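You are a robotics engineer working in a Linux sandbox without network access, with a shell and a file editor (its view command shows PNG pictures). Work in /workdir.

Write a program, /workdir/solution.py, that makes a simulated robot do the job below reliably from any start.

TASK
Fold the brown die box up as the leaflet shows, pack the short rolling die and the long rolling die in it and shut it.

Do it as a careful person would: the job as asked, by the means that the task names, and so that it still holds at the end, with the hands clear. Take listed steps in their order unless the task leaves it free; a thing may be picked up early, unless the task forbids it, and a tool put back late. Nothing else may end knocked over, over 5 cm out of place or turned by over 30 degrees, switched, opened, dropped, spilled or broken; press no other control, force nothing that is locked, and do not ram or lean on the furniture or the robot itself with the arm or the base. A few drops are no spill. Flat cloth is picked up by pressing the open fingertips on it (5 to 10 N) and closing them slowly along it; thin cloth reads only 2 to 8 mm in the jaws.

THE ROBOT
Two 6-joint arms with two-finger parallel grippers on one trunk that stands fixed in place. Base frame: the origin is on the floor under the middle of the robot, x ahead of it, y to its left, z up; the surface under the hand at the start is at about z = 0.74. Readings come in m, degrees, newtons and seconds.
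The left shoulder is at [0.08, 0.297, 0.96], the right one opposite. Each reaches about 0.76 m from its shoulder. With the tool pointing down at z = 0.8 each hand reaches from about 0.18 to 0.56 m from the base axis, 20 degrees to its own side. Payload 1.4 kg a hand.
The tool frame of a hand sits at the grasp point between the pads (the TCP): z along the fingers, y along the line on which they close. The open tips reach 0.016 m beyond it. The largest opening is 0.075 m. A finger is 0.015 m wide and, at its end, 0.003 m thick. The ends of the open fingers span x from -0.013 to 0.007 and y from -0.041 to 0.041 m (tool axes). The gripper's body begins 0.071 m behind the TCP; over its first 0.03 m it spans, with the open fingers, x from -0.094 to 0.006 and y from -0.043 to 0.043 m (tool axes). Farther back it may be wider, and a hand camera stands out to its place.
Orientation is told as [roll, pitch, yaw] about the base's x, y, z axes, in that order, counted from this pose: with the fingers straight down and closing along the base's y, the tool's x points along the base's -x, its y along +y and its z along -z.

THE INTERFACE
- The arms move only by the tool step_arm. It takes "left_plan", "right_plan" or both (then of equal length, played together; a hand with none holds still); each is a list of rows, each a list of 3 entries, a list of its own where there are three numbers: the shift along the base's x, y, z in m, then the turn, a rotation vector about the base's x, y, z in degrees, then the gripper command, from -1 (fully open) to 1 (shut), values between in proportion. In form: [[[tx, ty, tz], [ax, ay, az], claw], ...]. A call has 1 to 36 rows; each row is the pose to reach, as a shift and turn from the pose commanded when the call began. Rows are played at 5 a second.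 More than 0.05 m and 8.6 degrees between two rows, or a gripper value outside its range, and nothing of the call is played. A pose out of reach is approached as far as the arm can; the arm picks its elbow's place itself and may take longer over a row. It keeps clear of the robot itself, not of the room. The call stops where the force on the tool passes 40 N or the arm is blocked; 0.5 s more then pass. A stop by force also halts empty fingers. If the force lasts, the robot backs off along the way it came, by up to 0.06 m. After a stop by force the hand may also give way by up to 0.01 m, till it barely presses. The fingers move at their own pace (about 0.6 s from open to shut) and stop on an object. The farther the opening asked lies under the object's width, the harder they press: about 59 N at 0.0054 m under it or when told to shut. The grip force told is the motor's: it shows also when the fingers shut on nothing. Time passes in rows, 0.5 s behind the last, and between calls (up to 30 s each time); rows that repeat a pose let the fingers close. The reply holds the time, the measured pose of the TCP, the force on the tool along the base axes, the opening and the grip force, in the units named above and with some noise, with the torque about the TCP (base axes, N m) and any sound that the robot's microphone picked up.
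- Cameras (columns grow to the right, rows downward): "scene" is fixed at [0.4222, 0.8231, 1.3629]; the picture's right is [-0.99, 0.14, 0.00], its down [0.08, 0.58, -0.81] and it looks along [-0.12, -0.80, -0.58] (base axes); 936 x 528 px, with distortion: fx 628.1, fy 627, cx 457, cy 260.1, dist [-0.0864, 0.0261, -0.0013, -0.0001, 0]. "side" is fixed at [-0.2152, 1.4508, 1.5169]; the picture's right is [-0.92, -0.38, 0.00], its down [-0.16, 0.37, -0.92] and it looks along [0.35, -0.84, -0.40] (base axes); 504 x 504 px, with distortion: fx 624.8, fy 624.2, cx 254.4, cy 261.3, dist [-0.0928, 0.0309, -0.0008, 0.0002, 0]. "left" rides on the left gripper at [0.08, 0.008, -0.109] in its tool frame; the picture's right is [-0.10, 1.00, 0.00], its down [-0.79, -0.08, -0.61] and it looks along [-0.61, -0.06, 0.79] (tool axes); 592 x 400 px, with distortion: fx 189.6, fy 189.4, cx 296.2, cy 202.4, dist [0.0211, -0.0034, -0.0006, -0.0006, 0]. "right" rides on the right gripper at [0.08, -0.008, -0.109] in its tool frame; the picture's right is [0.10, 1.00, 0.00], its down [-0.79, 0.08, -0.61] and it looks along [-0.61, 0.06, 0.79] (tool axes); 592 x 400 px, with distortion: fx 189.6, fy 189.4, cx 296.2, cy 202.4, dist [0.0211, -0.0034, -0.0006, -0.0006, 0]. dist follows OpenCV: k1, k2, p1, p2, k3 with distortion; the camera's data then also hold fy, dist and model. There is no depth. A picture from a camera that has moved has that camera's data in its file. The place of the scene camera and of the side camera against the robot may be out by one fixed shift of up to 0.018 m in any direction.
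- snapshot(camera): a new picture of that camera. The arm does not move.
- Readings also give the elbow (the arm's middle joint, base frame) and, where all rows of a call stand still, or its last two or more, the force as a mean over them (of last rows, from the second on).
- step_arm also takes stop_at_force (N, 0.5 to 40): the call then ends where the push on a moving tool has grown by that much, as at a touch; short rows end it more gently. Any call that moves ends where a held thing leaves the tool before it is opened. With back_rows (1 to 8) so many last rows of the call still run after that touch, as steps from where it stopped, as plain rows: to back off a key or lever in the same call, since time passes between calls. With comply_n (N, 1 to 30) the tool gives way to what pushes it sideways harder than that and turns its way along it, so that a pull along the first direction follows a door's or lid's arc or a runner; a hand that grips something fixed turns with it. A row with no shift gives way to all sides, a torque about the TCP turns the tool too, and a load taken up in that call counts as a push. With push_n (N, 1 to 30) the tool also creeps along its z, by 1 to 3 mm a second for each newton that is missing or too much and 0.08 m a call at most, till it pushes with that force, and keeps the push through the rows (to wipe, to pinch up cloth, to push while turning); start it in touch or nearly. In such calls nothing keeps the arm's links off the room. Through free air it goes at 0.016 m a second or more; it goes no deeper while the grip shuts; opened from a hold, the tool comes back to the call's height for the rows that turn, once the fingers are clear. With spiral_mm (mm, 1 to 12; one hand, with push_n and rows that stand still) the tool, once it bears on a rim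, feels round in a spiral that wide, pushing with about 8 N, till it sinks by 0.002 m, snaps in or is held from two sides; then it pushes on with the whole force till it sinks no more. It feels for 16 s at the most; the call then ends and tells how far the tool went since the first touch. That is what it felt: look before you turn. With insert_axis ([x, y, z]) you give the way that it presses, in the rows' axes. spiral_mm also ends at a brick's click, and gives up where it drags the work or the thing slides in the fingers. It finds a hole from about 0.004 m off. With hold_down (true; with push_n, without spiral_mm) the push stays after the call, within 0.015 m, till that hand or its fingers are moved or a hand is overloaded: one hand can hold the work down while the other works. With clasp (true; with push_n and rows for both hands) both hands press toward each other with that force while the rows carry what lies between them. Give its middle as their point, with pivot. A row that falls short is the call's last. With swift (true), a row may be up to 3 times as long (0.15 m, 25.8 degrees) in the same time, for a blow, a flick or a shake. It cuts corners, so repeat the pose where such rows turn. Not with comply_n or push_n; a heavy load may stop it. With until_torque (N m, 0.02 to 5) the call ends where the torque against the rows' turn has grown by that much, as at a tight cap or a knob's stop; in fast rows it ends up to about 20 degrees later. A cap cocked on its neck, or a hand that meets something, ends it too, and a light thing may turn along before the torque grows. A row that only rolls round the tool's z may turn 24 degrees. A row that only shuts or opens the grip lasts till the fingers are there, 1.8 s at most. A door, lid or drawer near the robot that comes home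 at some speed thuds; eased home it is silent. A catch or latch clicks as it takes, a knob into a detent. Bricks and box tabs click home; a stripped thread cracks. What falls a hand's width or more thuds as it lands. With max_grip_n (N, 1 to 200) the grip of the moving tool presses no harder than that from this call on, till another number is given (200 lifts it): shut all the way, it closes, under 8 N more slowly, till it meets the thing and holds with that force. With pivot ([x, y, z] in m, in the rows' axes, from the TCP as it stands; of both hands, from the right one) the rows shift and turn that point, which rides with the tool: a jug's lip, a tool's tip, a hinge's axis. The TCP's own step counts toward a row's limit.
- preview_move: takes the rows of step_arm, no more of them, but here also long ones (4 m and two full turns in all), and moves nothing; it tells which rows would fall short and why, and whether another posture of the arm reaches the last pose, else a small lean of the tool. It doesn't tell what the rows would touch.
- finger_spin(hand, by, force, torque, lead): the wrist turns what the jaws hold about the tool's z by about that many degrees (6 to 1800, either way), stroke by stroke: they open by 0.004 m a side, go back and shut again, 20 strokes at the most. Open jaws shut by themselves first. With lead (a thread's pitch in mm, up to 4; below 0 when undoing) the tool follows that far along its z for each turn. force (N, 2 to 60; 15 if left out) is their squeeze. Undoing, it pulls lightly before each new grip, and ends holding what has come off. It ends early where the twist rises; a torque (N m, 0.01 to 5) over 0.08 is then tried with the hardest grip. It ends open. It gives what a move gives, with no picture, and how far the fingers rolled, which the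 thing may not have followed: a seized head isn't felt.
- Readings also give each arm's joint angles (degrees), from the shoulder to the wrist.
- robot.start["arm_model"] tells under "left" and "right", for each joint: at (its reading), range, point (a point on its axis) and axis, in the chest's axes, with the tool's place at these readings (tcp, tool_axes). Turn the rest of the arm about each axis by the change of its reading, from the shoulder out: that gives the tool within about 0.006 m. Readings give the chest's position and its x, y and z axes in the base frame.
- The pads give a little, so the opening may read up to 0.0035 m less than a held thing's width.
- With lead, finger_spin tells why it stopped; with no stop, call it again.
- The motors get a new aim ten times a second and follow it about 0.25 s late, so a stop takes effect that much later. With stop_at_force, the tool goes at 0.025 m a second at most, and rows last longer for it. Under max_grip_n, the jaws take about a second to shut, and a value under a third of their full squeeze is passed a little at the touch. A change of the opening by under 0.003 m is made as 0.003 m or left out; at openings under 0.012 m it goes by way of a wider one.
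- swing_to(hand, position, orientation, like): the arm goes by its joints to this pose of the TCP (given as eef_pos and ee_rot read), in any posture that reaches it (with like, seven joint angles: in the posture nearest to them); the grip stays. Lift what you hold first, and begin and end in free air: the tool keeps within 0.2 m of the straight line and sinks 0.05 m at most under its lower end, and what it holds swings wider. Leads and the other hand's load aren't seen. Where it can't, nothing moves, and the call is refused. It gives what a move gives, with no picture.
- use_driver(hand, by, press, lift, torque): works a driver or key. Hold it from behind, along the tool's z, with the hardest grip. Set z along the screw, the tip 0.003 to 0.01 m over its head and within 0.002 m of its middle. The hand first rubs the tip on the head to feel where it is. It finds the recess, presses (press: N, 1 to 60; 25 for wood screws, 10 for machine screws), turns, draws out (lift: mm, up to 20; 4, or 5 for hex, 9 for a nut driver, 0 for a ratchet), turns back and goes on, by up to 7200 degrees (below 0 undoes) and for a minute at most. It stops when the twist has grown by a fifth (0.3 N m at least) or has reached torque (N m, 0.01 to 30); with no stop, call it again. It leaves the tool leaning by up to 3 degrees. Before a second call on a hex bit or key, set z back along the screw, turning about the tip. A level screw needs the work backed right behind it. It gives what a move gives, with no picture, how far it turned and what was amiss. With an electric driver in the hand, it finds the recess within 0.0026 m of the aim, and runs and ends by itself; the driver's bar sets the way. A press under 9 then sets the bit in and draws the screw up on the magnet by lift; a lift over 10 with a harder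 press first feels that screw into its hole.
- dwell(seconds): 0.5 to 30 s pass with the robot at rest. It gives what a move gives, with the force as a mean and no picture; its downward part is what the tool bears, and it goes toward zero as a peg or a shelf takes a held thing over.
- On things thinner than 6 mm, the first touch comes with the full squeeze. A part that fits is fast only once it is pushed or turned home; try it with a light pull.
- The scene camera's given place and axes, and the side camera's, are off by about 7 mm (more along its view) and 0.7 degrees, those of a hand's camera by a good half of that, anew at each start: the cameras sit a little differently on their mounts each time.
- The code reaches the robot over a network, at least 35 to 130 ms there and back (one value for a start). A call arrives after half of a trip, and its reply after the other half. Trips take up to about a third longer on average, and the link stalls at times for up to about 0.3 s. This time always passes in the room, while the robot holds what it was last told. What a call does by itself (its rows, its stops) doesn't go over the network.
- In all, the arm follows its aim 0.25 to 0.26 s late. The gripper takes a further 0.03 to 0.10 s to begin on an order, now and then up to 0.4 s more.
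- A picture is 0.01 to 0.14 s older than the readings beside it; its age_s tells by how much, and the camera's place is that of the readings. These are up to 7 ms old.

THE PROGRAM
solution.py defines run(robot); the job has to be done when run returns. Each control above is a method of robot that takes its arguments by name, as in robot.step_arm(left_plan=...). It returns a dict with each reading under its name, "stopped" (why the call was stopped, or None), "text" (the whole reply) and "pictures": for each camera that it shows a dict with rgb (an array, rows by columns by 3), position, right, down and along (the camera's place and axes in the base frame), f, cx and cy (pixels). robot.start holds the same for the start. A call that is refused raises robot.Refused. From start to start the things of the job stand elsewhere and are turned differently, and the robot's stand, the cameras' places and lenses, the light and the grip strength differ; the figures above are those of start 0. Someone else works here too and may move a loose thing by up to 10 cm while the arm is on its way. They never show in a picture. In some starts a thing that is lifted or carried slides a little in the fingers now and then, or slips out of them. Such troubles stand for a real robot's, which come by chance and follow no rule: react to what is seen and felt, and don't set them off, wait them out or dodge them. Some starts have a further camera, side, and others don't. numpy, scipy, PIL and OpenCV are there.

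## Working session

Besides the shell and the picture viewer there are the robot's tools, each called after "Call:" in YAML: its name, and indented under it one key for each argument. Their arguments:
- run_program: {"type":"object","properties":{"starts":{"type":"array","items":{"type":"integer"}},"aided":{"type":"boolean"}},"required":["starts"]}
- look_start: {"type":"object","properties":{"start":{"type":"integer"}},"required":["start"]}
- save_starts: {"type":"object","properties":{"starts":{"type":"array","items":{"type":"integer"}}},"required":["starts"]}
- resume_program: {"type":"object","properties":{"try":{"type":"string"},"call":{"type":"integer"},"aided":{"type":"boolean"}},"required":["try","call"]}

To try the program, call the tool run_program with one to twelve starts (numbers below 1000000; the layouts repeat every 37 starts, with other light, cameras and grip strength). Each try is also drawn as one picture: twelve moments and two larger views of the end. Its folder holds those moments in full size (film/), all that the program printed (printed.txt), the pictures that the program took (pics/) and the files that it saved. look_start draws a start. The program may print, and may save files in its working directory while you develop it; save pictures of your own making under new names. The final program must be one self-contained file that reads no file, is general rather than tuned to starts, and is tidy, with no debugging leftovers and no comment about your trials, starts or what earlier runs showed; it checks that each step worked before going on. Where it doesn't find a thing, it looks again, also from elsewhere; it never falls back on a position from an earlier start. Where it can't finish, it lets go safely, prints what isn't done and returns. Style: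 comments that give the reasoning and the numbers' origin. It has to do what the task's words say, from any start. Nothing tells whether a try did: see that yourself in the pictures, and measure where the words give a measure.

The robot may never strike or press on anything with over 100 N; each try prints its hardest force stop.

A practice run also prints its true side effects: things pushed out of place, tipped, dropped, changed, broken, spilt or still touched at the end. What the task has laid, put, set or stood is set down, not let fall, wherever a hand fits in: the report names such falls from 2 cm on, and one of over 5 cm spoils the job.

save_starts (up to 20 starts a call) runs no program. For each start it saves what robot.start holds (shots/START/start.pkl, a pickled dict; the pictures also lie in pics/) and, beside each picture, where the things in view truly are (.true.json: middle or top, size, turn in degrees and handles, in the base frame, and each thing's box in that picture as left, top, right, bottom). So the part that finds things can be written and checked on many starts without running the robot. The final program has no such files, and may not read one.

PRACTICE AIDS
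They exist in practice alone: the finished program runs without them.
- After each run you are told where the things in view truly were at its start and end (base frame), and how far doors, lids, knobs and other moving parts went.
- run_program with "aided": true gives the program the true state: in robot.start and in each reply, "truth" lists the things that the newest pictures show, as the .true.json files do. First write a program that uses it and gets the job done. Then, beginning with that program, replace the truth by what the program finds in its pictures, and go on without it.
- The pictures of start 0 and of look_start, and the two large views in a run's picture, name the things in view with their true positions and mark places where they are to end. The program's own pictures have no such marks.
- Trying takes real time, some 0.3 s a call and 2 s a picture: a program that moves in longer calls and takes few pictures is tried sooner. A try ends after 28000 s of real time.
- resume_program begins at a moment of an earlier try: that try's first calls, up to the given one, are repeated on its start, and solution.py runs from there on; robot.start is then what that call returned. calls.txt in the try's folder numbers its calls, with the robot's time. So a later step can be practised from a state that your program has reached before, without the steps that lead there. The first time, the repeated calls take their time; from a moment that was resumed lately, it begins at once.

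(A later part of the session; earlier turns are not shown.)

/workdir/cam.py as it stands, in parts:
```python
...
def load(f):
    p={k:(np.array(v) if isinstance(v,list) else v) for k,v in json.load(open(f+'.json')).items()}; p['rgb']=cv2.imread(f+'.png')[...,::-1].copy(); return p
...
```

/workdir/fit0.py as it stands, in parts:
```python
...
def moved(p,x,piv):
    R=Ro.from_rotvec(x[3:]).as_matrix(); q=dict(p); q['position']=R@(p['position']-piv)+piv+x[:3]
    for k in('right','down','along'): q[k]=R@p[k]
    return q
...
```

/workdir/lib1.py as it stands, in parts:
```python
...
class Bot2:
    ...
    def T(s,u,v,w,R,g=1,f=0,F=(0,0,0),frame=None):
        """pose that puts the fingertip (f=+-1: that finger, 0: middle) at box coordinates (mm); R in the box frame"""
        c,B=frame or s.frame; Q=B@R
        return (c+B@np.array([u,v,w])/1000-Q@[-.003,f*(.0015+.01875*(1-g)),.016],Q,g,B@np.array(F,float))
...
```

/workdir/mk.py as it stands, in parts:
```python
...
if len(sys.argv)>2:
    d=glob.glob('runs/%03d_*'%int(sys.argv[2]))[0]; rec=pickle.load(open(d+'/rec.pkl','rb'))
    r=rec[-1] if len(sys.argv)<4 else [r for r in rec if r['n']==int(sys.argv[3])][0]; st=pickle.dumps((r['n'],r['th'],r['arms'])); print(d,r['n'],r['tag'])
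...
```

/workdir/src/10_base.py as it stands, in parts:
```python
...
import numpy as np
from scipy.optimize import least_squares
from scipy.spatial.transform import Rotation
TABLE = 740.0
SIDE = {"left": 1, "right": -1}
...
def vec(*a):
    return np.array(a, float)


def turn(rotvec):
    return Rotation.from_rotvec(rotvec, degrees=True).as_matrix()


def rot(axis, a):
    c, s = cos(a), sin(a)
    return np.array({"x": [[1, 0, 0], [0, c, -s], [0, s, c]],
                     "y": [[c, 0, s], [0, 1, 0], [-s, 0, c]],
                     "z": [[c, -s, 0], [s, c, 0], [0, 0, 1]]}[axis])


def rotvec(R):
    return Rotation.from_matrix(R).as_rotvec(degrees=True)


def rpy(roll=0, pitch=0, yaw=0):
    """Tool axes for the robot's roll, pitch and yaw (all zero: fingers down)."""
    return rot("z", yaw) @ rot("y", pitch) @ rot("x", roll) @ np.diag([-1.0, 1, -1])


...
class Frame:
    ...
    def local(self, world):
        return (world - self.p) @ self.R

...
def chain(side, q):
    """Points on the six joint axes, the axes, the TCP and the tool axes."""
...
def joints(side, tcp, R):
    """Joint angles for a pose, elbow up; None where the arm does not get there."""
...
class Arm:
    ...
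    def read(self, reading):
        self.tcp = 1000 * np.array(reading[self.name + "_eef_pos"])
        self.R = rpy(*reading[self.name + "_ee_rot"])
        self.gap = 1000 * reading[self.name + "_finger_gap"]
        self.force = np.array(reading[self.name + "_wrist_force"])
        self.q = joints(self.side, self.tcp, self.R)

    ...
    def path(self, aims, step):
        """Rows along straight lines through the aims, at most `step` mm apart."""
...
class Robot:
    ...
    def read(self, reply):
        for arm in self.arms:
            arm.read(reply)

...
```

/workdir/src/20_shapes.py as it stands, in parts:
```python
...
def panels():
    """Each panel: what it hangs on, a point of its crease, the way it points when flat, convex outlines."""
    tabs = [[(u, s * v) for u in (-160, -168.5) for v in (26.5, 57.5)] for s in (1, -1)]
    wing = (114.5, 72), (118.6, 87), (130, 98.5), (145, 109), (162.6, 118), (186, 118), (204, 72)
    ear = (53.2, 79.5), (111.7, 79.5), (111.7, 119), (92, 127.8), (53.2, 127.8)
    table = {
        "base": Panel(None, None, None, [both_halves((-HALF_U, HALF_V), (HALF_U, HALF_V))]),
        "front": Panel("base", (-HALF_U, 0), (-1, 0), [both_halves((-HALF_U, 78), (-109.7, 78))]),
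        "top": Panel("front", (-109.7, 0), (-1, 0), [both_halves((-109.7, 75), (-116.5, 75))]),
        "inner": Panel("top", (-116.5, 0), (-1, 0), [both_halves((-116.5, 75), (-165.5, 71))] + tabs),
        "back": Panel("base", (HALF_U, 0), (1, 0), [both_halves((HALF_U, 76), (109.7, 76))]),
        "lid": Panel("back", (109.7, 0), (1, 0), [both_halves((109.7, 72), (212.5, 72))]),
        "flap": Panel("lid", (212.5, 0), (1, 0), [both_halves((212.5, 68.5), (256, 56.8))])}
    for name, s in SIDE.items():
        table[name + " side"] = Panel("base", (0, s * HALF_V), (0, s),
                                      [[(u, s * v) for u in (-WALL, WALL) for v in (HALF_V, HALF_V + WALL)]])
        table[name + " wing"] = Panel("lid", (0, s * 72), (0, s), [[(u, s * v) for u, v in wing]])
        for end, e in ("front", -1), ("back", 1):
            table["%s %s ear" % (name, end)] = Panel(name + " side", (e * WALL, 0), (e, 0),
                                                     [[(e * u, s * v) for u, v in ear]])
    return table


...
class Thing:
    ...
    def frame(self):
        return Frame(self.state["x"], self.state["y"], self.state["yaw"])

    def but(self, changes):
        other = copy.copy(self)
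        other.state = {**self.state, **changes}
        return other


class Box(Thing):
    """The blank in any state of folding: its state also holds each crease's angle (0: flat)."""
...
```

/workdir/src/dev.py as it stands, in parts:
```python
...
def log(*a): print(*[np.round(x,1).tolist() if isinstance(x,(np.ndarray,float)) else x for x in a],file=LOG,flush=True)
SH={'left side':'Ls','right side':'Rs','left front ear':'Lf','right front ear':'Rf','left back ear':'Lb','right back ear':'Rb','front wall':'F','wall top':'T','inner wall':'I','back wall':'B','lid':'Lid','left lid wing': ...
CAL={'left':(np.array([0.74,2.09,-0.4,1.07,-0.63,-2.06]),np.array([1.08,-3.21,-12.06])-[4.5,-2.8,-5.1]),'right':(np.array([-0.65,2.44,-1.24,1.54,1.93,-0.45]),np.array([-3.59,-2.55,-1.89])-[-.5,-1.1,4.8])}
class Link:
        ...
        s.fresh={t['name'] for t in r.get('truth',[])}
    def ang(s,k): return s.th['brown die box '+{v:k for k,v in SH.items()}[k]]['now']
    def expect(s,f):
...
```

```bash
cd /workdir; cat > src/30_sight.py <<'E'
# --------------------------------------------------------------------- sight

class Picture:
    """One picture, sorted by colour into table, card and the rest."""

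    def __init__(self, data):
        self.p = 1000 * np.array(data["position"])
        self.C = np.array([data["right"], data["down"], data["along"]]).T
        self.K = np.array([[data["f"], 0, data["cx"]], [0, data.get("fy", data["f"]), data["cy"]], [0, 0, 1]])
        self.dist = np.array(data.get("dist", np.zeros(5)), float)
        rgb = data["rgb"].astype(np.float32)
        self.light = cv2.GaussianBlur(rgb[..., 1], (0, 0), 0.5)
        # Zero on card and on its dark cut edges alike, and linear, so that blur does not shift an edge.
        self.green = cv2.GaussianBlur(rgb[..., 1] - 0.87 * rgb[..., 0], (0, 0), 0.7)
        r, g, b = np.moveaxis(cv2.GaussianBlur(rgb, (0, 0), 0.9) + 1, 2, 0)
        hue, warmth = (g - r) / (g + r), (g - b) / (g + b)
        # The table's hue is about 0.2, that of grey things 0 and that of card -0.07; card lacks blue.
        self.table = ((hue > 0.1) & (warmth > -0.02) & (g > 30)).astype(np.float32)
        self.card = ((hue < -0.02) & (hue > -0.2) & (warmth > 0.06) & (warmth < 0.3) & (g > 40)).astype(np.float32)

    def project(self, points, pose=None):
        p, C = pose or (self.p, self.C)
        d = (points - p) @ C
        x, y = np.moveaxis(np.clip(d[..., :2] / np.maximum(d[..., 2:], 1e-3), -2.2, 2.2), -1, 0)
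        k1, k2, p1, p2, _ = self.dist
        r2 = x * x + y * y
        k = 1 + r2 * (k1 + r2 * k2)
        return np.stack([x * k + 2 * p1 * x * y + p2 * (r2 + 2 * x * x),
                         y * k + 2 * p2 * x * y + p1 * (r2 + 2 * y * y)], -1) * self.K.diagonal()[:2] + self.K[:2, 2]

    @staticmethod
    def sample(layer, pixels):
        return map_coordinates(layer, [pixels[..., 1], pixels[..., 0]], order=1, cval=0.0)

    def shadow(self, points):
        """Where the sight lines through these points meet the table."""
        drop = np.maximum(self.p[2] - points[..., 2:], 10)
        return self.p[:2] + (points[..., :2] - self.p[:2]) * (self.p[2] - TABLE) / drop

    def outline(self, thing, spacing=4.0):
        """Points where the thing should stand out against the table, as weights of its corners, and
        for each a direction along its edge that has the table on the right."""
        solids = thing.solids()
        corners = np.vstack(solids)
        flat = self.shadow(corners)
        starts = np.cumsum([0] + [len(s) for s in solids])
        rings = [a + cv2.convexHull(flat[a:b].astype(np.float32), returnPoints=False).ravel()
                 for a, b in zip(starts, starts[1:])]
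        first, second = np.concatenate(rings), np.concatenate([np.roll(ring, -1) for ring in rings])
        along = flat[second] - flat[first]
        out = along[:, ::-1] * [1, -1] / (np.linalg.norm(along, axis=1)[:, None] + 1e-9)
        counts = (np.linalg.norm(corners[second] - corners[first], axis=1) / spacing - 0.7).astype(int)
        edge = np.repeat(np.arange(len(first)), counts)
        t = np.concatenate([(np.arange(n) + 0.9) / (n + 0.8) for n in counts])
        weights = np.eye(len(corners))[first[edge]] * (1 - t)[:, None] + np.eye(len(corners))[second[edge]] * t[:, None]
        points, keep = weights @ corners, True
        for beyond in 0.3, 3, 6:
            probe = self.shadow(points) + beyond * out[edge]
            depth = probe @ out.T - (flat[first] * out).sum(1)
            keep &= np.maximum.reduceat(depth, np.cumsum([0] + [len(r) for r in rings[:-1]]), axis=1).min(1) > 0
        keep &= (points[:, 2] < self.p[2] - 30) & ((points - self.p) @ self.C[:, 2] > 40)
        return weights[keep], (corners[second] - corners[first])[edge][keep]

    def edges(self, thing, reach):
        """Look up to `reach` pixels across the outline for the step into green.
        Gives corner weights, edge normals, the edge's pixels, and how many points lay in the picture."""
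        weights, along = self.outline(thing)
        points = weights @ np.vstack(thing.solids())
        pixels = self.project(points)
        tangent = self.project(points + 0.01 * along) - pixels
        normal = tangent[:, ::-1] * [-1, 1] / (np.linalg.norm(tangent, axis=1)[:, None] + 1e-9)
        offsets = np.arange(-reach - 1, reach + 1.1, 0.5)
        profile = self.sample(self.green, pixels[:, None] + offsets[:, None] * normal[:, None])
        slope = profile[:, 2:] - profile[:, :-2]
        i, k = np.arange(len(points)), slope[:, 1:-1].argmax(1) + 1
        a, b, c = slope[i, k - 1], slope[i, k], slope[i, k + 1]
        found = pixels + normal * (offsets[k + 1] + 0.25 * np.clip((a - c) / (a - 2 * b + c - 1e-9), -1, 1))[:, None]
        inside = ((pixels > 6) & (pixels < np.array(self.green.shape[::-1]) - 6)).all(1)
        good = (inside & (b >= np.maximum(a, c)) & (b > 0.15 * self.sample(self.green, found + 3 * normal))
                & (self.sample(self.table, found + 2.5 * normal) > 0.7) & (self.sample(self.table, found + 4 * normal) > 0.7))
        inner = [found - d * normal for d in (2, 3.5, 5, 7)]
        if isinstance(thing, Box):
            good &= np.max([self.sample(self.card, p) for p in inner], axis=0) > 0.7
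        else:
            good &= self.sample(self.table, inner[0]) < 0.3
        return weights[good], normal[good], found[good], inside.sum()
E
sed -i 's/^from scipy.optimize import least_squares/from scipy.ndimage import map_coordinates\nfrom scipy.optimize import least_squares/' src/10_base.py
cat > lib.py <<'E'
import glob,pickle,sys
exec(''.join(open(f).read()+'\n' for f in sorted(glob.glob('/workdir/src/[0-9]*.py'))))
SH={'left side':'Ls','right side':'Rs','left front ear':'Lf','right front ear':'Rf','left back ear':'Lb','right back ear':'Rb','front wall':'F','wall top':'T','inner wall':'I','back wall':'B','lid':'Lid','left lid wing':'Lw','right lid wing':'Rw','lid flap':'Fl'}
MINE={k:k.replace('lid ','').replace(' wall','').replace('wall ','') for k in SH}
def recs(r): return pickle.load(open(glob.glob('/workdir/runs/%s*'%r)[0]+'/rec.pkl','rb'))
def truebox(th):
    b=th['brown die box']; B=Box(b['centre'][0]*1000,b['centre'][1]*1000,b['yaw']+90)
    return B.but({m:th['brown die box '+k]['now'] for k,m in MINE.items() if 'brown die box '+k in th})
def draw(data,P,thing,S=2,reach=2):
    im=cv2.resize(data['rgb'][...,::-1].copy(),None,fx=S,fy=S,interpolation=cv2.INTER_CUBIC)
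    w,_=P.outline(thing)
    for x in P.project(w@np.vstack(thing.solids())): cv2.circle(im,tuple(((x+.5)*S-.5).round().astype(int).tolist()),1,(0,0,255),-1)
    for x in P.edges(thing,reach)[2]: cv2.circle(im,tuple(((x+.5)*S-.5).round().astype(int).tolist()),1,(255,255,0),-1)
    return im
def fitcam(P,thing,piv,reaches=(24,16,10,6,4,3,2,2)):
    p0,C0=P.p,P.C; x=np.zeros(6); V=np.vstack(thing.solids()); sd=vec(10,10,10,4,4,4)
    pose=lambda x:(piv+x[:3]+turn(x[3:])@(p0-piv),turn(x[3:])@C0)
    for r in reaches:
        w,n,f,_=P.edges(thing,r); pts=w@V
        s=least_squares(lambda x:np.r_[((P.project(pts,pose(x))-f)*n).sum(1),x/sd*.3],x,loss='cauchy',f_scale=r/4); x=s.x; P.p,P.C=pose(x)
    return x,s.fun[:-6],(w,n,f)
E
cat > /tmp/t.py <<'E'
import sys; sys.path.insert(0,'/workdir')
from lib import *
import time
R=[r for r in recs('020_start22') if r['name']=='snapshot']; ims=[]
for r in R[:26]:
    P=Picture(r['pic']); B=truebox(r['th']); t=time.time()
    x,res,m=fitcam(P,B,P.p+P.C[:,2]*140); print(r['n'],r['cam'],x.round(1),len(res),'%.2f %.2f'%(np.median(abs(res)),np.median(res)),'%.2f'%(time.time()-t))
    if r['cam']!='scene': ims.append(draw(r['pic'],P,B,1.5)[:450])
cv2.imwrite('/workdir/v/z.png',np.vstack([np.hstack([ims[0],ims[5]]),np.hstack([ims[10],ims[17]])]))
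E
python3 /tmp/t.py
```

```text
3 left [5.  8.1 1.2 3.  2.5 2.4] 238 0.29 0.09 0.09
5 left [ 0.1  8.9 -7.4  1.6  3.2  1.2] 208 0.17 0.02 0.08
7 left [-0.7 14.  -4.3  2.   3.8  1.4] 230 0.24 0.03 0.08
9 left [ 1.4 18.2 -6.7  2.2  1.4  1.9] 206 0.21 0.03 0.09
11 left [-3.2 15.  -8.8  1.1  2.3  1.5] 257 0.19 0.02 0.07
13 left [ 0.8 19.9 -7.7  1.6  2.2  1.9] 240 0.19 0.03 0.08
15 left [ 4.9 26.1 -9.3  1.9  2.   1.8] 187 0.26 0.03 0.09
17 left [-5.8 15.3  0.3  1.6  3.   2.3] 239 0.21 0.03 0.07
19 left [-2.4 18.8 -2.8  1.7  3.4  2.5] 246 0.15 0.00 0.07
21 left [-0.  20.8 -3.3  2.   3.5  2.2] 233 0.20 -0.01 0.08
23 left [-0.4 20.4 -2.7  1.6  2.7  2.5] 247 0.23 0.02 0.08
25 left [-0.9 15.   0.5  1.5  4.6  1.5] 198 0.13 0.01 0.08
27 left [-1.  19.5 -1.5  1.4  2.8  2.7] 239 0.19 0.00 0.07
29 left [-2.9 20.  -5.2  1.5  3.4  2.1] 242 0.26 0.01 0.07
31 left [-5.9 18.9 -3.9  0.8  3.1  2.2] 235 0.22 -0.01 0.07
33 left [-0.3 17.7  0.8  1.6  3.1  2.3] 195 0.24 -0.03 0.08
34 scene [  2.5  -1.7 -19.3  -0.6   0.1   0.1] 241 0.18 0.03 0.07
37 left [ 5.9  8.1 -4.1  2.7  1.5  2.2] 168 0.18 0.00 0.10
39 left [ 5.2  8.1 -2.7  2.7  1.5  1.9] 161 0.14 0.03 0.09
41 left [ 5.7  7.5 -1.7  2.8  1.4  1.9] 161 0.13 0.01 0.09
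45 left [-1.1 13.9  2.9  2.3  3.5  2.2] 150 0.20 0.02 0.08
47 left [-0.1 14.7  4.1  2.3  3.5  2.3] 154 0.21 0.03 0.08
49 left [ 0.9 15.4  5.7  2.1  3.6  2.5] 154 0.24 0.03 0.08
53 left [-0.6 21.1 -1.3  2.   2.6  2.5] 201 0.40 0.13 0.08
55 left [-0.8 21.5  0.2  2.2  2.6  2.5] 188 0.44 0.12 0.09
57 left [-0.7 21.7  1.3  2.2  2.6  2.5] 189 0.42 0.15 0.08
```

View /workdir/v/z.png

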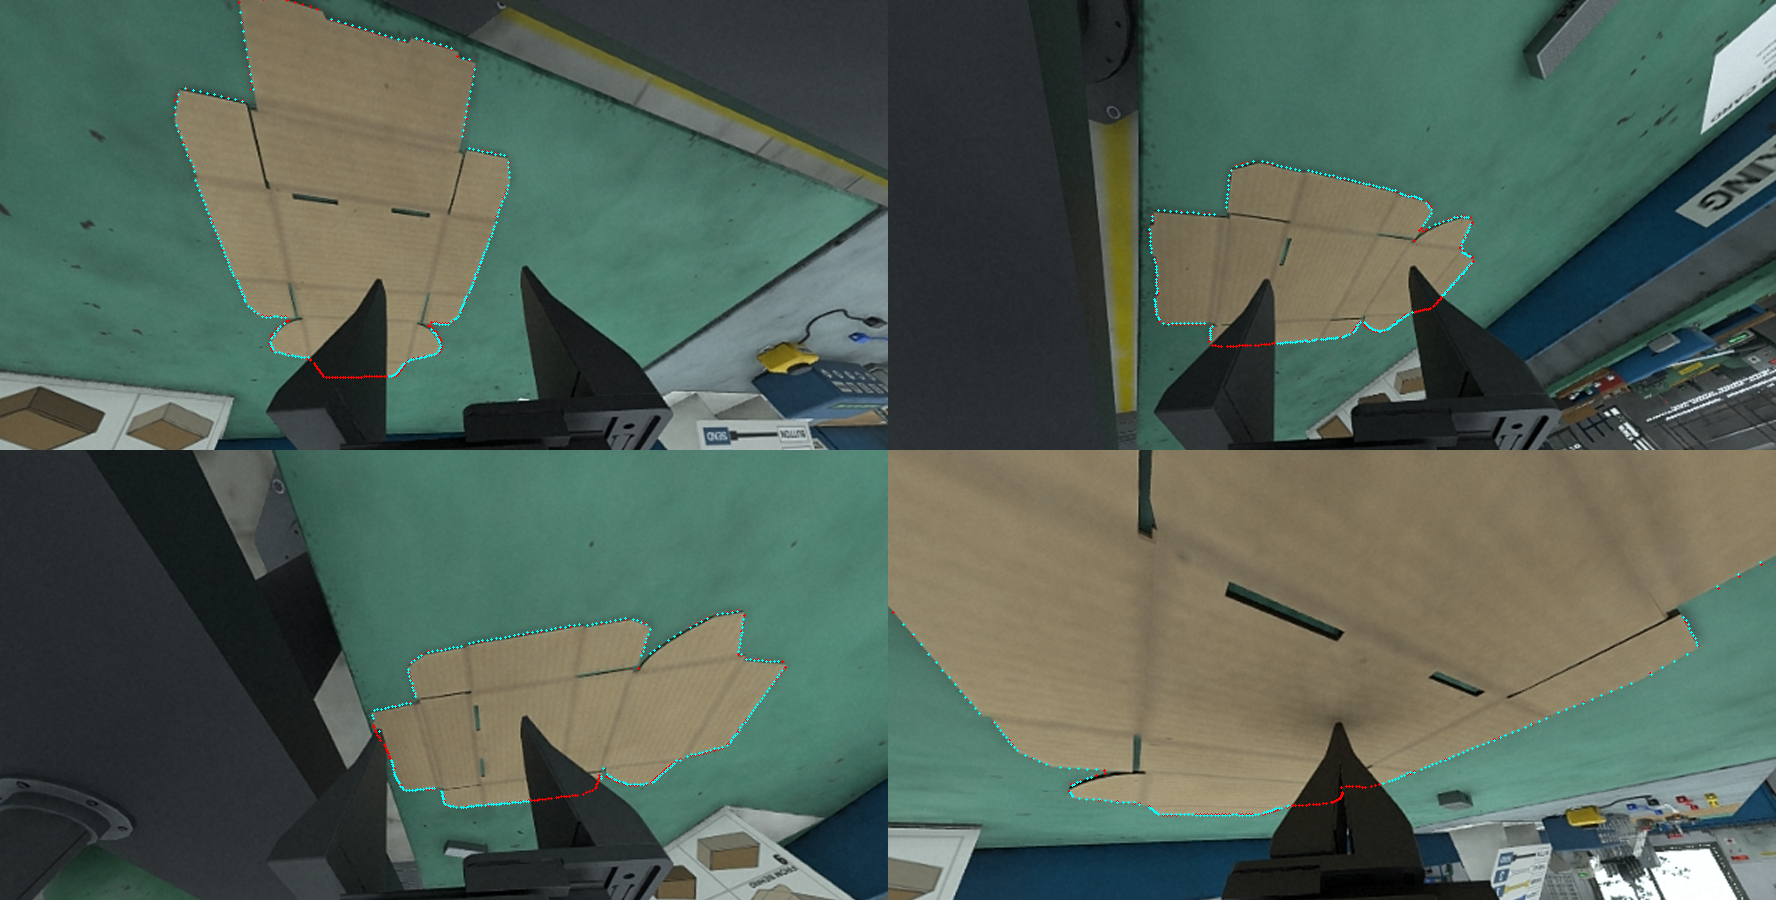

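```bash
cd /workdir; cat > /tmp/t.py <<'E'
import sys; sys.path.insert(0,'/workdir')
from lib import *
from collections import defaultdict
acc=defaultdict(list); D=[]
for run in('020_start22','020_start26','020_start1'):
  RR=recs(run); first=None
  for i,r in enumerate(RR):
    if r['name']!='snapshot' or r['cam']=='scene': continue
    P=Picture(r['pic']); B=truebox(r['th']); p0,C0=P.p,P.C
    x,res,(w,n,f)=fitcam(P,B,P.p+P.C[:,2]*140); V=np.vstack(B.solids()); pts=w@V; loc=B.frame.local(pts)
    D.append(dict(run=run,h=r['cam'],n=r['n'],p0=p0,C0=C0,p=P.p,C=P.C,w=w,nrm=n,f=f,B=B.state,prev=RR[i-1],pic=r['pic'],res=np.median(abs(res))))
    ids=np.argsort(-w,1)[:,:2]; a=B.frame.local(V[ids[:,0]]); b=B.frame.local(V[ids[:,1]]); d=(b-a)[:,:2]; d/=np.linalg.norm(d,axis=1)[:,None]+1e-9
    o=np.c_[d[:,1],-d[:,0],0*d[:,0]]@B.frame.R.T; g=abs(((P.project(pts+o)-P.project(pts))*n).sum(1))
    for k in range(len(w)):
        if g[k]>.7 and abs(res[k])<2: acc[tuple(np.round([a[k,0],abs(a[k,1]),b[k,0],abs(b[k,1])]).astype(int).tolist()),int(round(loc[k,2]/3))].append(-res[k]/g[k])
for k in sorted({k[0] for k in acc}): print(k,*['%5.2f (%d)'%(np.median(acc[k,z]),len(acc[k,z])) if len(acc[k,z])>8 else '-' for z in(0,1)])
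pickle.dump(D,open('/tmp/D.pkl','wb'))
E
python3 /tmp/t.py
```

```text
(-169, 26, -168, 57) - -0.17 (27)
(-168, 26, -168, 57)  0.06 (11)  0.10 (99)
(-168, 57, -169, 26) - -0.28 (32)
(-168, 57, -168, 26)  0.21 (10)  0.07 (94)
(-166, 71, -166, 71)  0.30 (31)  0.20 (206)
(-166, 71, -116, 75)  0.10 (70) -0.09 (66)
(-165, 71, -165, 71) -  0.13 (132)
(-165, 71, -117, 75)  0.02 (85) -
(-117, 75, -165, 71) -0.34 (89) -0.40 (14)
(-117, 75, -110, 75) - -
(-116, 75, -166, 71) -0.38 (76) -0.67 (112)
(-112, 79, -112, 119)  0.00 (75)  0.01 (125)
(-112, 80, -112, 119) -0.01 (53)  0.34 (95)
(-112, 119, -112, 79) -0.01 (57)  0.04 (81)
(-112, 119, -112, 80) -0.03 (40)  0.13 (66)
(-112, 119, -92, 128) -0.80 (47) -0.65 (42)
(-110, 75, -117, 75) - -
(-92, 128, -112, 119) -0.41 (47) -0.22 (41)
(-92, 128, -53, 128) -0.03 (116)  0.10 (77)
(-53, 128, -92, 128) -0.01 (150) -0.00 (111)
(-53, 130, 53, 130)  0.03 (418) -0.03 (393)
(53, 128, 92, 128)  0.13 (129)  0.10 (121)
(53, 130, -53, 130)  0.08 (388)  0.02 (405)
(92, 128, 53, 128)  0.17 (130)  0.16 (133)
(92, 128, 112, 119) -0.21 (52) -0.13 (59)
(110, 72, 212, 72) - -
(110, 72, 213, 72) - -
(112, 79, 112, 119)  0.00 (25)  0.06 (64)
(112, 80, 112, 119) -0.00 (20)  0.03 (9)
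(112, 119, 92, 128) -0.58 (49) -0.49 (47)
(112, 119, 112, 79) -0.04 (50) -0.01 (124)
(112, 119, 112, 80)  0.02 (46) -0.16 (13)
(114, 72, 119, 87) - -
(115, 72, 119, 87) - -
(119, 87, 114, 72) - -
(119, 87, 130, 98) -0.05 (33) -0.35 (27)
(119, 87, 130, 99) - -
(130, 98, 119, 87) -0.08 (24) -0.32 (23)
(130, 98, 145, 109) -0.10 (26) -0.22 (15)
(130, 99, 119, 87) -0.10 (14) -
(130, 99, 145, 109) -0.12 (12) -
(145, 109, 130, 98) -0.29 (41) -0.23 (16)
(145, 109, 130, 99) - -
(145, 109, 163, 118) -0.37 (53) -0.47 (13)
(163, 118, 145, 109) -0.34 (44) -0.51 (12)
(163, 118, 186, 118) -0.21 (26) -0.04 (30)
(186, 118, 163, 118) -0.28 (37) -0.11 (43)
(186, 118, 204, 72) -  0.13 (85)
(204, 72, 186, 118) -  0.23 (65)
(212, 68, 256, 57) -0.60 (25) -0.00 (49)
(212, 72, 110, 72) - -
(213, 68, 256, 57) -0.51 (12) -
(213, 72, 110, 72) - -
(256, 57, 212, 68) -0.34 (21)  0.08 (24)
(256, 57, 213, 68) -0.45 (14) -
(256, 57, 256, 57) - -0.29 (70)
```

```bash
cd /workdir; sed -i 's/(111.7, 119), (92, 127.8)/(111.7, 118.4), (92, 127.7)/; s/(-116.5, 75), (-165.5, 71)/(-116.5, 74.5), (-165.6, 70.8)/; s/(-109.7, 75), (-116.5, 75)/(-109.7, 74.5), (-116.5, 74.5)/; s/(118.6, 87), (130, 98.5), (145, 109), (162.6, 118), (186, 118)/(118.6, 86.8), (130, 98.3), (145, 108.7), (163, 117.8), (186, 117.8)/' src/20_shapes.py
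cat > /tmp/t2.py <<'E'
import sys; sys.path.insert(0,'/workdir')
from lib import *
np.set_printoptions(suppress=True,linewidth=200)
D=pickle.load(open('/tmp/D.pkl','rb'))
def grav(side,q):
    o,ax,p,R=chain(side,q); M=[(1.3,(o[1]+o[2])/2,1),(1.,(o[2]+o[3])/2,2),(.45,(o[3]+o[4])/2,3),(.4,o[4],4),(.7,o[4]+R@[0,0,80],5)]
    return np.array([sum(np.cross(p-o[j],[0,0,-9.8e-3*m])@ax[j] for m,p,k in M if k>=j) for j in range(6)])
for d in D:
    h=d['h']; st=pickle.load(open('/workdir/shots/%s/start.pkl'%d['run'].split('start')[1],'rb')); P=Picture(st['pictures'][h]); R=rpy(*st[h+'_ee_rot']); t=1000*np.array(st[h+'_eef_pos'])
    rr=d['prev']['r']; d['mp'],d['mC']=R.T@(P.p-t),R.T@P.C
    R=d['C0']@d['mC'].T; t=d['p0']-R@d['mp']; d['q']=joints(SIDE[h],t,R); d['g']=grav(SIDE[h],d['q'])
    a=pickle.loads(d['prev']['arms'])[h=='right']; d['drift']=a['drift']; d['qc']=joints(SIDE[h],*a['command']); d['tag']=d['prev']['r'][h+'_finger_gap']>.05
    d['qr']=np.array(rr[h+'_joint angles'])
print(D[0]['mp'],D[0]['q'],D[0]['qr'],D[0]['g'])
pickle.dump(D,open('/tmp/D2.pkl','wb'))
def model(d,z,use):
    dq=z[0]+use[0]*z[2]*d['g']+use[1]*z[3]*d['drift']
    _,_,p,R=chain(SIDE[d['h']],d['q']+dq)
    o,ax,_,_=chain(SIDE[d['h']],d['q']+dq)
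    p=p+use[2]*(z[4][0]*(o[2]-o[1])/264+z[4][1]*(o[3]-o[2])/252+z[4][2]*(o[4]-o[3])/74+z[4][3:])
    return p+R@(d['mp']+z[1][:3]),R@turn(z[1][3:])@d['mC']
for run in('020_start22','020_start26','020_start1'):
  E=[d for d in D if d['run']==run and d['tag'] and d['res']<.35]
  def res(x,use,pr=True):
    o=[]
    for d in E:
        z=x[3:].reshape(2,5,6)[int(d['h']=='right')]; p,C=model(d,z,use); c=vec(d['B']['x'],d['B']['y'],740); Rb=rot('z',x[2]); pt=c+[x[0],x[1],0]+Rb@(d['p']-c); Ct=Rb@d['C']; tip=vec(0,0,150)
        o.append(np.r_[p+C@tip-pt-Ct@tip,3*rotvec(C@Ct.T)])
    sd=np.r_[.5,.5,.4,np.tile(np.r_[[2]*6,3,3,3,.4,.4,.4,[1]*6,[.4]*6,[3]*6],2)]
    return np.r_[np.ravel(o),.7*x/sd] if pr else np.array(o)/[1,1,1,3,3,3]
  for use in((0,0,0),(1,0,0),(1,1,0),(1,1,1)):
    x=least_squares(res,np.zeros(63),args=(use,)).x; print(run,use,len(E),res(x,use,False).std(0).round(2))
    if use[1]:
        for z in x[3:].reshape(2,5,6): print('   ',*z.round(2)[:4+use[2]].tolist())
E
python3 /tmp/t2.py
```

```text
[  80.22415052    7.25669727 -108.91669302] [-57.12587068  30.17002046  83.08528197  67.19291758  11.07572113 -76.67293559] [ 57.1  30.2   0.   83.2  67.1 101.1  76.7] [ 0.          9.1471308   4.98635309 -0.01173009 -0.10542462  0.        ]
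020_start22 (0, 0, 0) 32 [1.81 1.72 1.57 0.34 0.41 0.3 ]
020_start22 (1, 0, 0) 32 [1.69 1.82 1.23 0.43 0.34 0.3 ]
020_start22 (1, 1, 0) 32 [1.46 1.52 1.16 0.43 0.39 0.25]
    [1.6, 0.94, -0.26, 2.26, -0.7, -1.3] [4.23, -3.75, -3.63, -0.07, -0.24, 0.1] [0.0, -0.03, 0.14, 0.15, 0.31, -0.0] [-0.27, -0.13, -0.09, 0.02, -0.15, -0.19]
    [-1.93, 3.08, -0.41, 1.47, 1.18, -1.81] [-0.76, -3.14, 0.98, -0.99, -0.13, 0.05] [-0.0, -0.18, 0.02, -0.07, -0.41, -0.0] [-0.16, -0.13, -0.01, -0.01, 0.01, -0.21]
020_start22 (1, 1, 1) 32 [1.29 1.06 1.06 0.31 0.25 0.19]
    [0.7, 0.19, -0.49, 2.77, -0.85, -2.06] [4.33, -4.58, -4.89, -0.44, -0.23, 0.1] [0.0, 0.04, 0.11, 0.21, 0.33, -0.0] [-0.21, -0.08, 0.04, 0.0, -0.12, -0.14] [-5.45, -0.85, -5.18, 12.01, 1.72, -3.95]
    [-0.94, 0.79, 0.55, 1.24, 1.24, -0.82] [-0.93, -2.33, -2.06, -0.6, -0.15, 0.06] [-0.0, -0.03, 0.18, 0.08, -0.58, 0.0] [-0.17, -0.09, -0.04, -0.06, -0.01, -0.25] [-0.65, 1.5, 4.02, 12.47, -1.24, 2.97]
020_start26 (0, 0, 0) 28 [1.39 1.91 1.36 0.26 0.31 0.2 ]
020_start26 (1, 0, 0) 28 [1.21 1.9  1.02 0.29 0.25 0.2 ]
020_start26 (1, 1, 0) 28 [1.14 1.57 0.94 0.29 0.25 0.14]
    [-0.73, -0.42, 0.85, -0.43, 2.23, 2.2] [0.05, 3.25, 5.95, -0.29, 0.1, -0.04] [0.0, -0.03, 0.03, 0.68, 0.15, 0.0] [-0.07, -0.03, -0.13, -0.02, -0.07, 0.05]
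    [-0.82, 3.14, -0.96, 3.13, -1.16, -0.97] [-2.33, -5.79, 1.3, -0.02, -0.1, 0.19] [-0.0, -0.15, -0.11, -0.46, -1.47, -0.0] [-0.21, -0.12, -0.09, -0.32, -0.27, -0.1]
020_start26 (1, 1, 1) 28 [0.91 1.18 0.71 0.23 0.25 0.12]
    [-1.05, -2.14, 1.57, 0.49, 2.24, 1.68] [0.2, 2.0, 2.59, -0.39, 0.19, -0.01] [-0.0, 0.08, -0.11, 1.01, -0.36, -0.0] [-0.07, -0.04, -0.08, -0.05, -0.09, 0.07] [-2.57, -1.23, 1.66, 8.37, -1.16, -3.85]
    [-0.14, 1.18, 0.18, 2.92, -0.99, -0.63] [-2.43, -4.45, -2.16, 0.3, -0.19, 0.15] [0.0, -0.06, -0.04, -0.25, -0.93, 0.0] [-0.17, -0.13, -0.07, -0.26, -0.16, 0.03] [0.24, -2.13, 5.27, 12.63, 2.09, 0.48]Traceback (most recent call last):
  File "/tmp/t2.py", line 32, in <module>
    x=least_squares(res,np.zeros(63),args=(use,)).x; print(run,use,len(E),res(x,use,False).std(0).round(2))
                                                                          ~~~^^^^^^^^^^^^^
  File "/tmp/t2.py", line 30, in res
    return np.r_[np.ravel(o),.7*x/sd] if pr else np.array(o)/[1,1,1,3,3,3]
                                                 ~~~~~~~~~~~^~~~~~~~~~~~~~
ValueError: operands could not be broadcast together with shapes (0,) (6,) 
```

```bash
cd /workdir; sed -i "s|glob.glob('/workdir/runs/%s\*'%r)\[0\]|sorted(glob.glob('/workdir/runs/%s*'%r))[0]|" lib.py; python3 /tmp/t.py >/dev/null; sed -i '/^def model/,$d' /tmp/t2.py; python3 /tmp/t2.py; cat > /tmp/t3.py <<'E'
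import sys; sys.path.insert(0,'/workdir')
from lib import *
np.set_printoptions(suppress=True,linewidth=200)
D=[d for d in pickle.load(open('/tmp/D2.pkl','rb')) if d['tag'] and d['res']<.4]
tip=vec(0,0,150)
def err(p,C,p1,C1): return np.r_[p+C@tip-p1-C1@tip,rotvec(C@C1.T)]
SD=dict(zero=[2]*6,mp=[3]*3,mr=[.4]*3,sag=[1]*6,lash=[.3]*6,link=[4]*3,shift=[8]*3,tilt=[1]*2,j1ax=[1]*6,zscale=[.02],wrist=[4]*3)
def model(d,z):
    s=SIDE[d['h']]; o,ax,p,R=chain(s,d['q']+z['zero']+z['sag']*d['g']+z['lash']*d['drift'])
    p=p+z['link']@[(o[2]-o[1])/264,(o[3]-o[2])/252,(o[4]-o[3])/74]+z['shift']+z['wrist']@[ax[1],np.cross(ax[1],ax[0]),ax[4]]
    T=turn(np.r_[z['tilt'],0]); p=o[0]+T@(p-o[0]); R=T@R
    p=p+R@(d['mp']+z['mp']); C=R@turn(z['mr'])@d['mC']
    return p+C[:,2]*z['zscale']*(p[2]-740),C
for d in D:
    P=Picture(d['pic']); B=Box(0,0,0).but(d['B']); pts=d['w']@np.vstack(B.solids())
    def f(x): C=turn(x[3:])@d['C']; return (P.project(pts,(d['p']+d['C']@tip+x[:3]-C@tip,C))*d['nrm']).sum(1)
    J=np.stack([(f(e*1e-3)-f(e*0))*1e3 for e in np.eye(6)],1); d['cov']=np.linalg.inv(J.T@J)*.8**2
    z0={k:np.zeros(len(v)) for k,v in SD.items()}; m0=model(d,z0); d['e']=err(d['p'],d['C'],*m0)
    d['J']={k:np.stack([err(*model(d,{**z0,k:e*1e-3}),*m0)*1e3 for e in np.eye(len(v))],1) for k,v in SD.items()}
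    r=d['p']+d['C']@tip-vec(d['B']['x'],d['B']['y'],740); d['Jb']=np.array([[1,0,0,0,0,0],[0,1,0,0,0,0],[-r[1]/57.3,r[0]/57.3,0,0,0,1]]).T
print(np.median([np.sqrt(np.diag(d['cov'])) for d in D],0))
runs=sorted({d['run'] for d in D})
def fit(per,shared,nz=.12,show=False):
    idx={};sd=[]
    def add(key,s): idx[key]=slice(len(sd),len(sd)+len(s)); sd.extend(s)
    for r in runs:
        add(r,[.4,.4,.3])
        for h in SIDE:
            for k in per: add((r,h,k),SD[k])
    for k in shared: add(k,SD[k])
    A=[];y=[];Ws=[]
    for d in D:
        a=np.zeros((6,len(sd))); a[:,idx[d['run']]]=d['Jb']
        for k in per: a[:,idx[d['run'],d['h'],k]]=d['J'][k]
        for k in shared: a[:,idx[k]]=d['J'][k]
        W=np.linalg.inv(np.linalg.cholesky(d['cov']+nz**2*d['J']['zero']@d['J']['zero'].T)); A.append(a); y.append(d['e']); Ws.append(W)
    Aw=np.vstack([W@a for W,a in zip(Ws,A)]); yw=np.concatenate([W@e for W,e in zip(Ws,y)]); H=Aw.T@Aw+np.diag(1/np.array(sd)**2); x=np.linalg.solve(H,Aw.T@yw)
    chi=((Aw@x-yw)**2).sum()+((x/sd)**2).sum(); ev=chi+np.linalg.slogdet(H)[1]+2*np.log(sd).sum()-2*sum(np.linalg.slogdet(W)[1] for W in Ws)
    print(per[3:],shared,nz,'chi %.0f/%d ev %.0f'%(chi,len(yw),ev),np.std([e-a@x for a,e in zip(A,y)],0).round(2))
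    if show:
        for k in shared: print('   ',k,x[idx[k]].round(2))
        for r in runs:
            for h in SIDE: print('   ',r,h,*[x[idx[r,h,k]].round(2) for k in per])
b=['zero','mp','mr']
if __name__=='__main__':
  fit(b,[]); fit(b,['sag','lash'])
  for k in('link','shift','tilt','zscale','wrist'): fit(b,['sag','lash',k]); fit(b+[k],['sag','lash'])
  fit(b,['sag','lash','shift','link','tilt','zscale','wrist'],show=1)
E
python3 /tmp/t3.py
```

```text
[  80.22415052    7.25669727 -108.91669302] [-57.12587068  30.17002046  83.08528197  67.19291758  11.07572113 -76.67293559] [ 57.1  30.2   0.   83.2  67.1 101.1  76.7] [ 0.          9.1471308   4.98635309 -0.01173009 -0.10542462  0.        ]
[0.36106328 0.31955293 0.37256891 0.11269402 0.08524453 0.06739135]
[] [] 0.12 chi 2504/552 ev 1831 [1.71 1.89 1.56 0.3  0.31 0.23]
[] ['sag', 'lash'] 0.12 chi 2184/552 ev 1568 [1.58 1.63 1.41 0.37 0.26 0.19]
[] ['sag', 'lash', 'link'] 0.12 chi 2142/552 ev 1540 [1.42 1.63 1.39 0.36 0.26 0.19]
['link'] ['sag', 'lash'] 0.12 chi 2017/552 ev 1456 [1.38 1.6  1.21 0.36 0.26 0.18]
[] ['sag', 'lash', 'shift'] 0.12 chi 1655/552 ev 1056 [1.55 1.35 1.46 0.33 0.24 0.17]
['shift'] ['sag', 'lash'] 0.12 chi 1058/552 ev 509 [1.61 1.17 1.09 0.29 0.19 0.16]
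[] ['sag', 'lash', 'tilt'] 0.12 chi 2171/552 ev 1566 [1.61 1.64 1.42 0.37 0.26 0.19]
['tilt'] ['sag', 'lash'] 0.12 chi 2046/552 ev 1474 [1.59 1.63 1.41 0.36 0.25 0.21]
[] ['sag', 'lash', 'zscale'] 0.12 chi 2184/552 ev 1573 [1.58 1.63 1.41 0.37 0.26 0.19]
['zscale'] ['sag', 'lash'] 0.12 chi 2165/552 ev 1566 [1.58 1.64 1.41 0.37 0.26 0.19]
[] ['sag', 'lash', 'wrist'] 0.12 chi 2152/552 ev 1549 [1.63 1.65 1.45 0.36 0.27 0.19]
['wrist'] ['sag', 'lash'] 0.12 chi 1682/552 ev 1118 [1.75 1.83 1.18 0.33 0.2  0.16]
[] ['sag', 'lash', 'shift', 'link', 'tilt', 'zscale', 'wrist'] 0.12 chi 1451/552 ev 891 [1.33 1.31 1.31 0.31 0.25 0.16]
    sag [ 0.    0.02 -0.01  0.44 -0.08  0.  ]
    lash [-0.14 -0.06 -0.04 -0.08 -0.09 -0.1 ]
    shift [10.77 -1.64 -7.96]
    link [-4.01 -5.27 -1.77]
    tilt [ 0.05 -0.18]
    zscale [-0.]
    wrist [1.88 2.78 0.76]
    020_start1 left [ 0.47 -0.34 -0.68  2.58 -0.95  3.02] [ 2.12 -1.83 -0.96] [-0.61  0.24  0.2 ]
    020_start1 right [ 1.8  -1.32  1.01 -2.78 -0.14 -3.58] [-3.3  -1.09 -2.36] [ 0.85  0.01 -0.09]
    020_start22 left [ 0.54 -0.52  0.56  3.08 -0.91 -2.06] [ 3.79 -3.58 -6.76] [-0.39 -0.18  0.06]
    020_start22 right [-1.21  0.28 -0.34  3.1   1.48 -0.94] [-1.5  -2.7   0.83] [-0.51 -0.07  0.07]
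    020_start26 left [-1.58 -1.52  1.22  0.31  2.1   1.73] [0.17 2.09 0.25] [-0.55  0.21 -0.01]
    020_start26 right [-0.36  1.13 -2.16  4.36 -0.84 -0.32] [-3.36 -3.94  0.16] [ 0.38 -0.22  0.15]
```

```bash
cd /workdir; cat > /tmp/t4.py <<'E'
from t3 import *
b=b+['shift']
fit(b,['sag','lash','shift'],show=1)
for k in('link','tilt','zscale','wrist'): fit(b+[k],['sag','lash','shift'])
fit(b+['sag'],['sag','lash','shift']); SD['lash']=[.1]*6; fit(b+['lash'],['sag','lash','shift'])
for nz in(.16,.2,.25): fit(b,['sag','lash','shift'],nz)
for j in range(6):
    print(j,np.round(np.std([d['g'][j] for d in D]),2))
E
cd /tmp; python3 t4.py
```

```text
[0.36106328 0.31955293 0.37256891 0.11269402 0.08524453 0.06739135]
['shift'] ['sag', 'lash', 'shift'] 0.12 chi 1051/552 ev 507 [1.61 1.17 1.1  0.29 0.19 0.16]
    sag [-0.    0.    0.04  0.5  -0.09 -0.  ]
    lash [-0.15 -0.08 -0.11 -0.07 -0.08 -0.06]
    shift [ 7.77  0.53 -3.1 ]
    020_start1 left [ 0.44 -0.71 -0.29  2.31 -0.8   3.72] [ 1.55 -0.74 -0.63] [-0.36  0.23  0.18] [-0.56 -0.55 -4.93]
    020_start1 right [ 0.21 -0.14 -0.05 -3.16 -0.21 -4.38] [-2.26 -2.06  1.6 ] [ 0.43  0.04 -0.09] [-17.54   1.76   2.7 ]
    020_start22 left [ 0.17 -0.24  0.11  3.16 -0.75 -2.38] [ 3.77 -4.5  -3.96] [-0.47 -0.2   0.09] [ 6.68  4.66 -2.35]
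    020_start22 right [-0.25 -0.56  1.14  2.2   1.37 -0.09] [-1.27 -2.26  1.47] [-0.22 -0.09  0.09] [10.39 -2.86 -0.68]
    020_start26 left [-0.67 -1.2   0.79  0.3   2.24  1.68] [-0.83  2.12  2.67] [-0.57  0.16 -0.02] [-2.66 -2.37 -2.73]
    020_start26 right [ 0.26  0.24  0.78  2.21 -0.95 -0.68] [-1.51 -2.62  1.41] [ 0.21 -0.28  0.08] [11.45 -0.12  4.88]
['shift', 'link'] ['sag', 'lash', 'shift'] 0.12 chi 919/552 ev 421 [1.4  1.08 1.03 0.28 0.19 0.17]
['shift', 'tilt'] ['sag', 'lash', 'shift'] 0.12 chi 975/552 ev 474 [1.59 1.11 1.07 0.27 0.2  0.16]
['shift', 'zscale'] ['sag', 'lash', 'shift'] 0.12 chi 1038/552 ev 511 [1.59 1.17 1.08 0.29 0.2  0.16]
['shift', 'wrist'] ['sag', 'lash', 'shift'] 0.12 chi 996/552 ev 495 [1.49 1.15 1.05 0.3  0.19 0.16]
['shift', 'sag'] ['sag', 'lash', 'shift'] 0.12 chi 1025/552 ev 568 [1.58 1.16 1.1  0.28 0.19 0.16]
['shift', 'lash'] ['sag', 'lash', 'shift'] 0.12 chi 990/552 ev 486 [1.58 1.15 1.04 0.27 0.2  0.16]
['shift'] ['sag', 'lash', 'shift'] 0.16 chi 823/552 ev 455 [1.6  1.2  1.11 0.3  0.2  0.16]
['shift'] ['sag', 'lash', 'shift'] 0.2 chi 672/552 ev 458 [1.58 1.23 1.12 0.3  0.2  0.17]
['shift'] ['sag', 'lash', 'shift'] 0.25 chi 541/552 ev 491 [1.56 1.26 1.12 0.3  0.21 0.17]
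0 0.0
1 2.08
2 0.4
3 0.32
4 0.19
5 0.0
```

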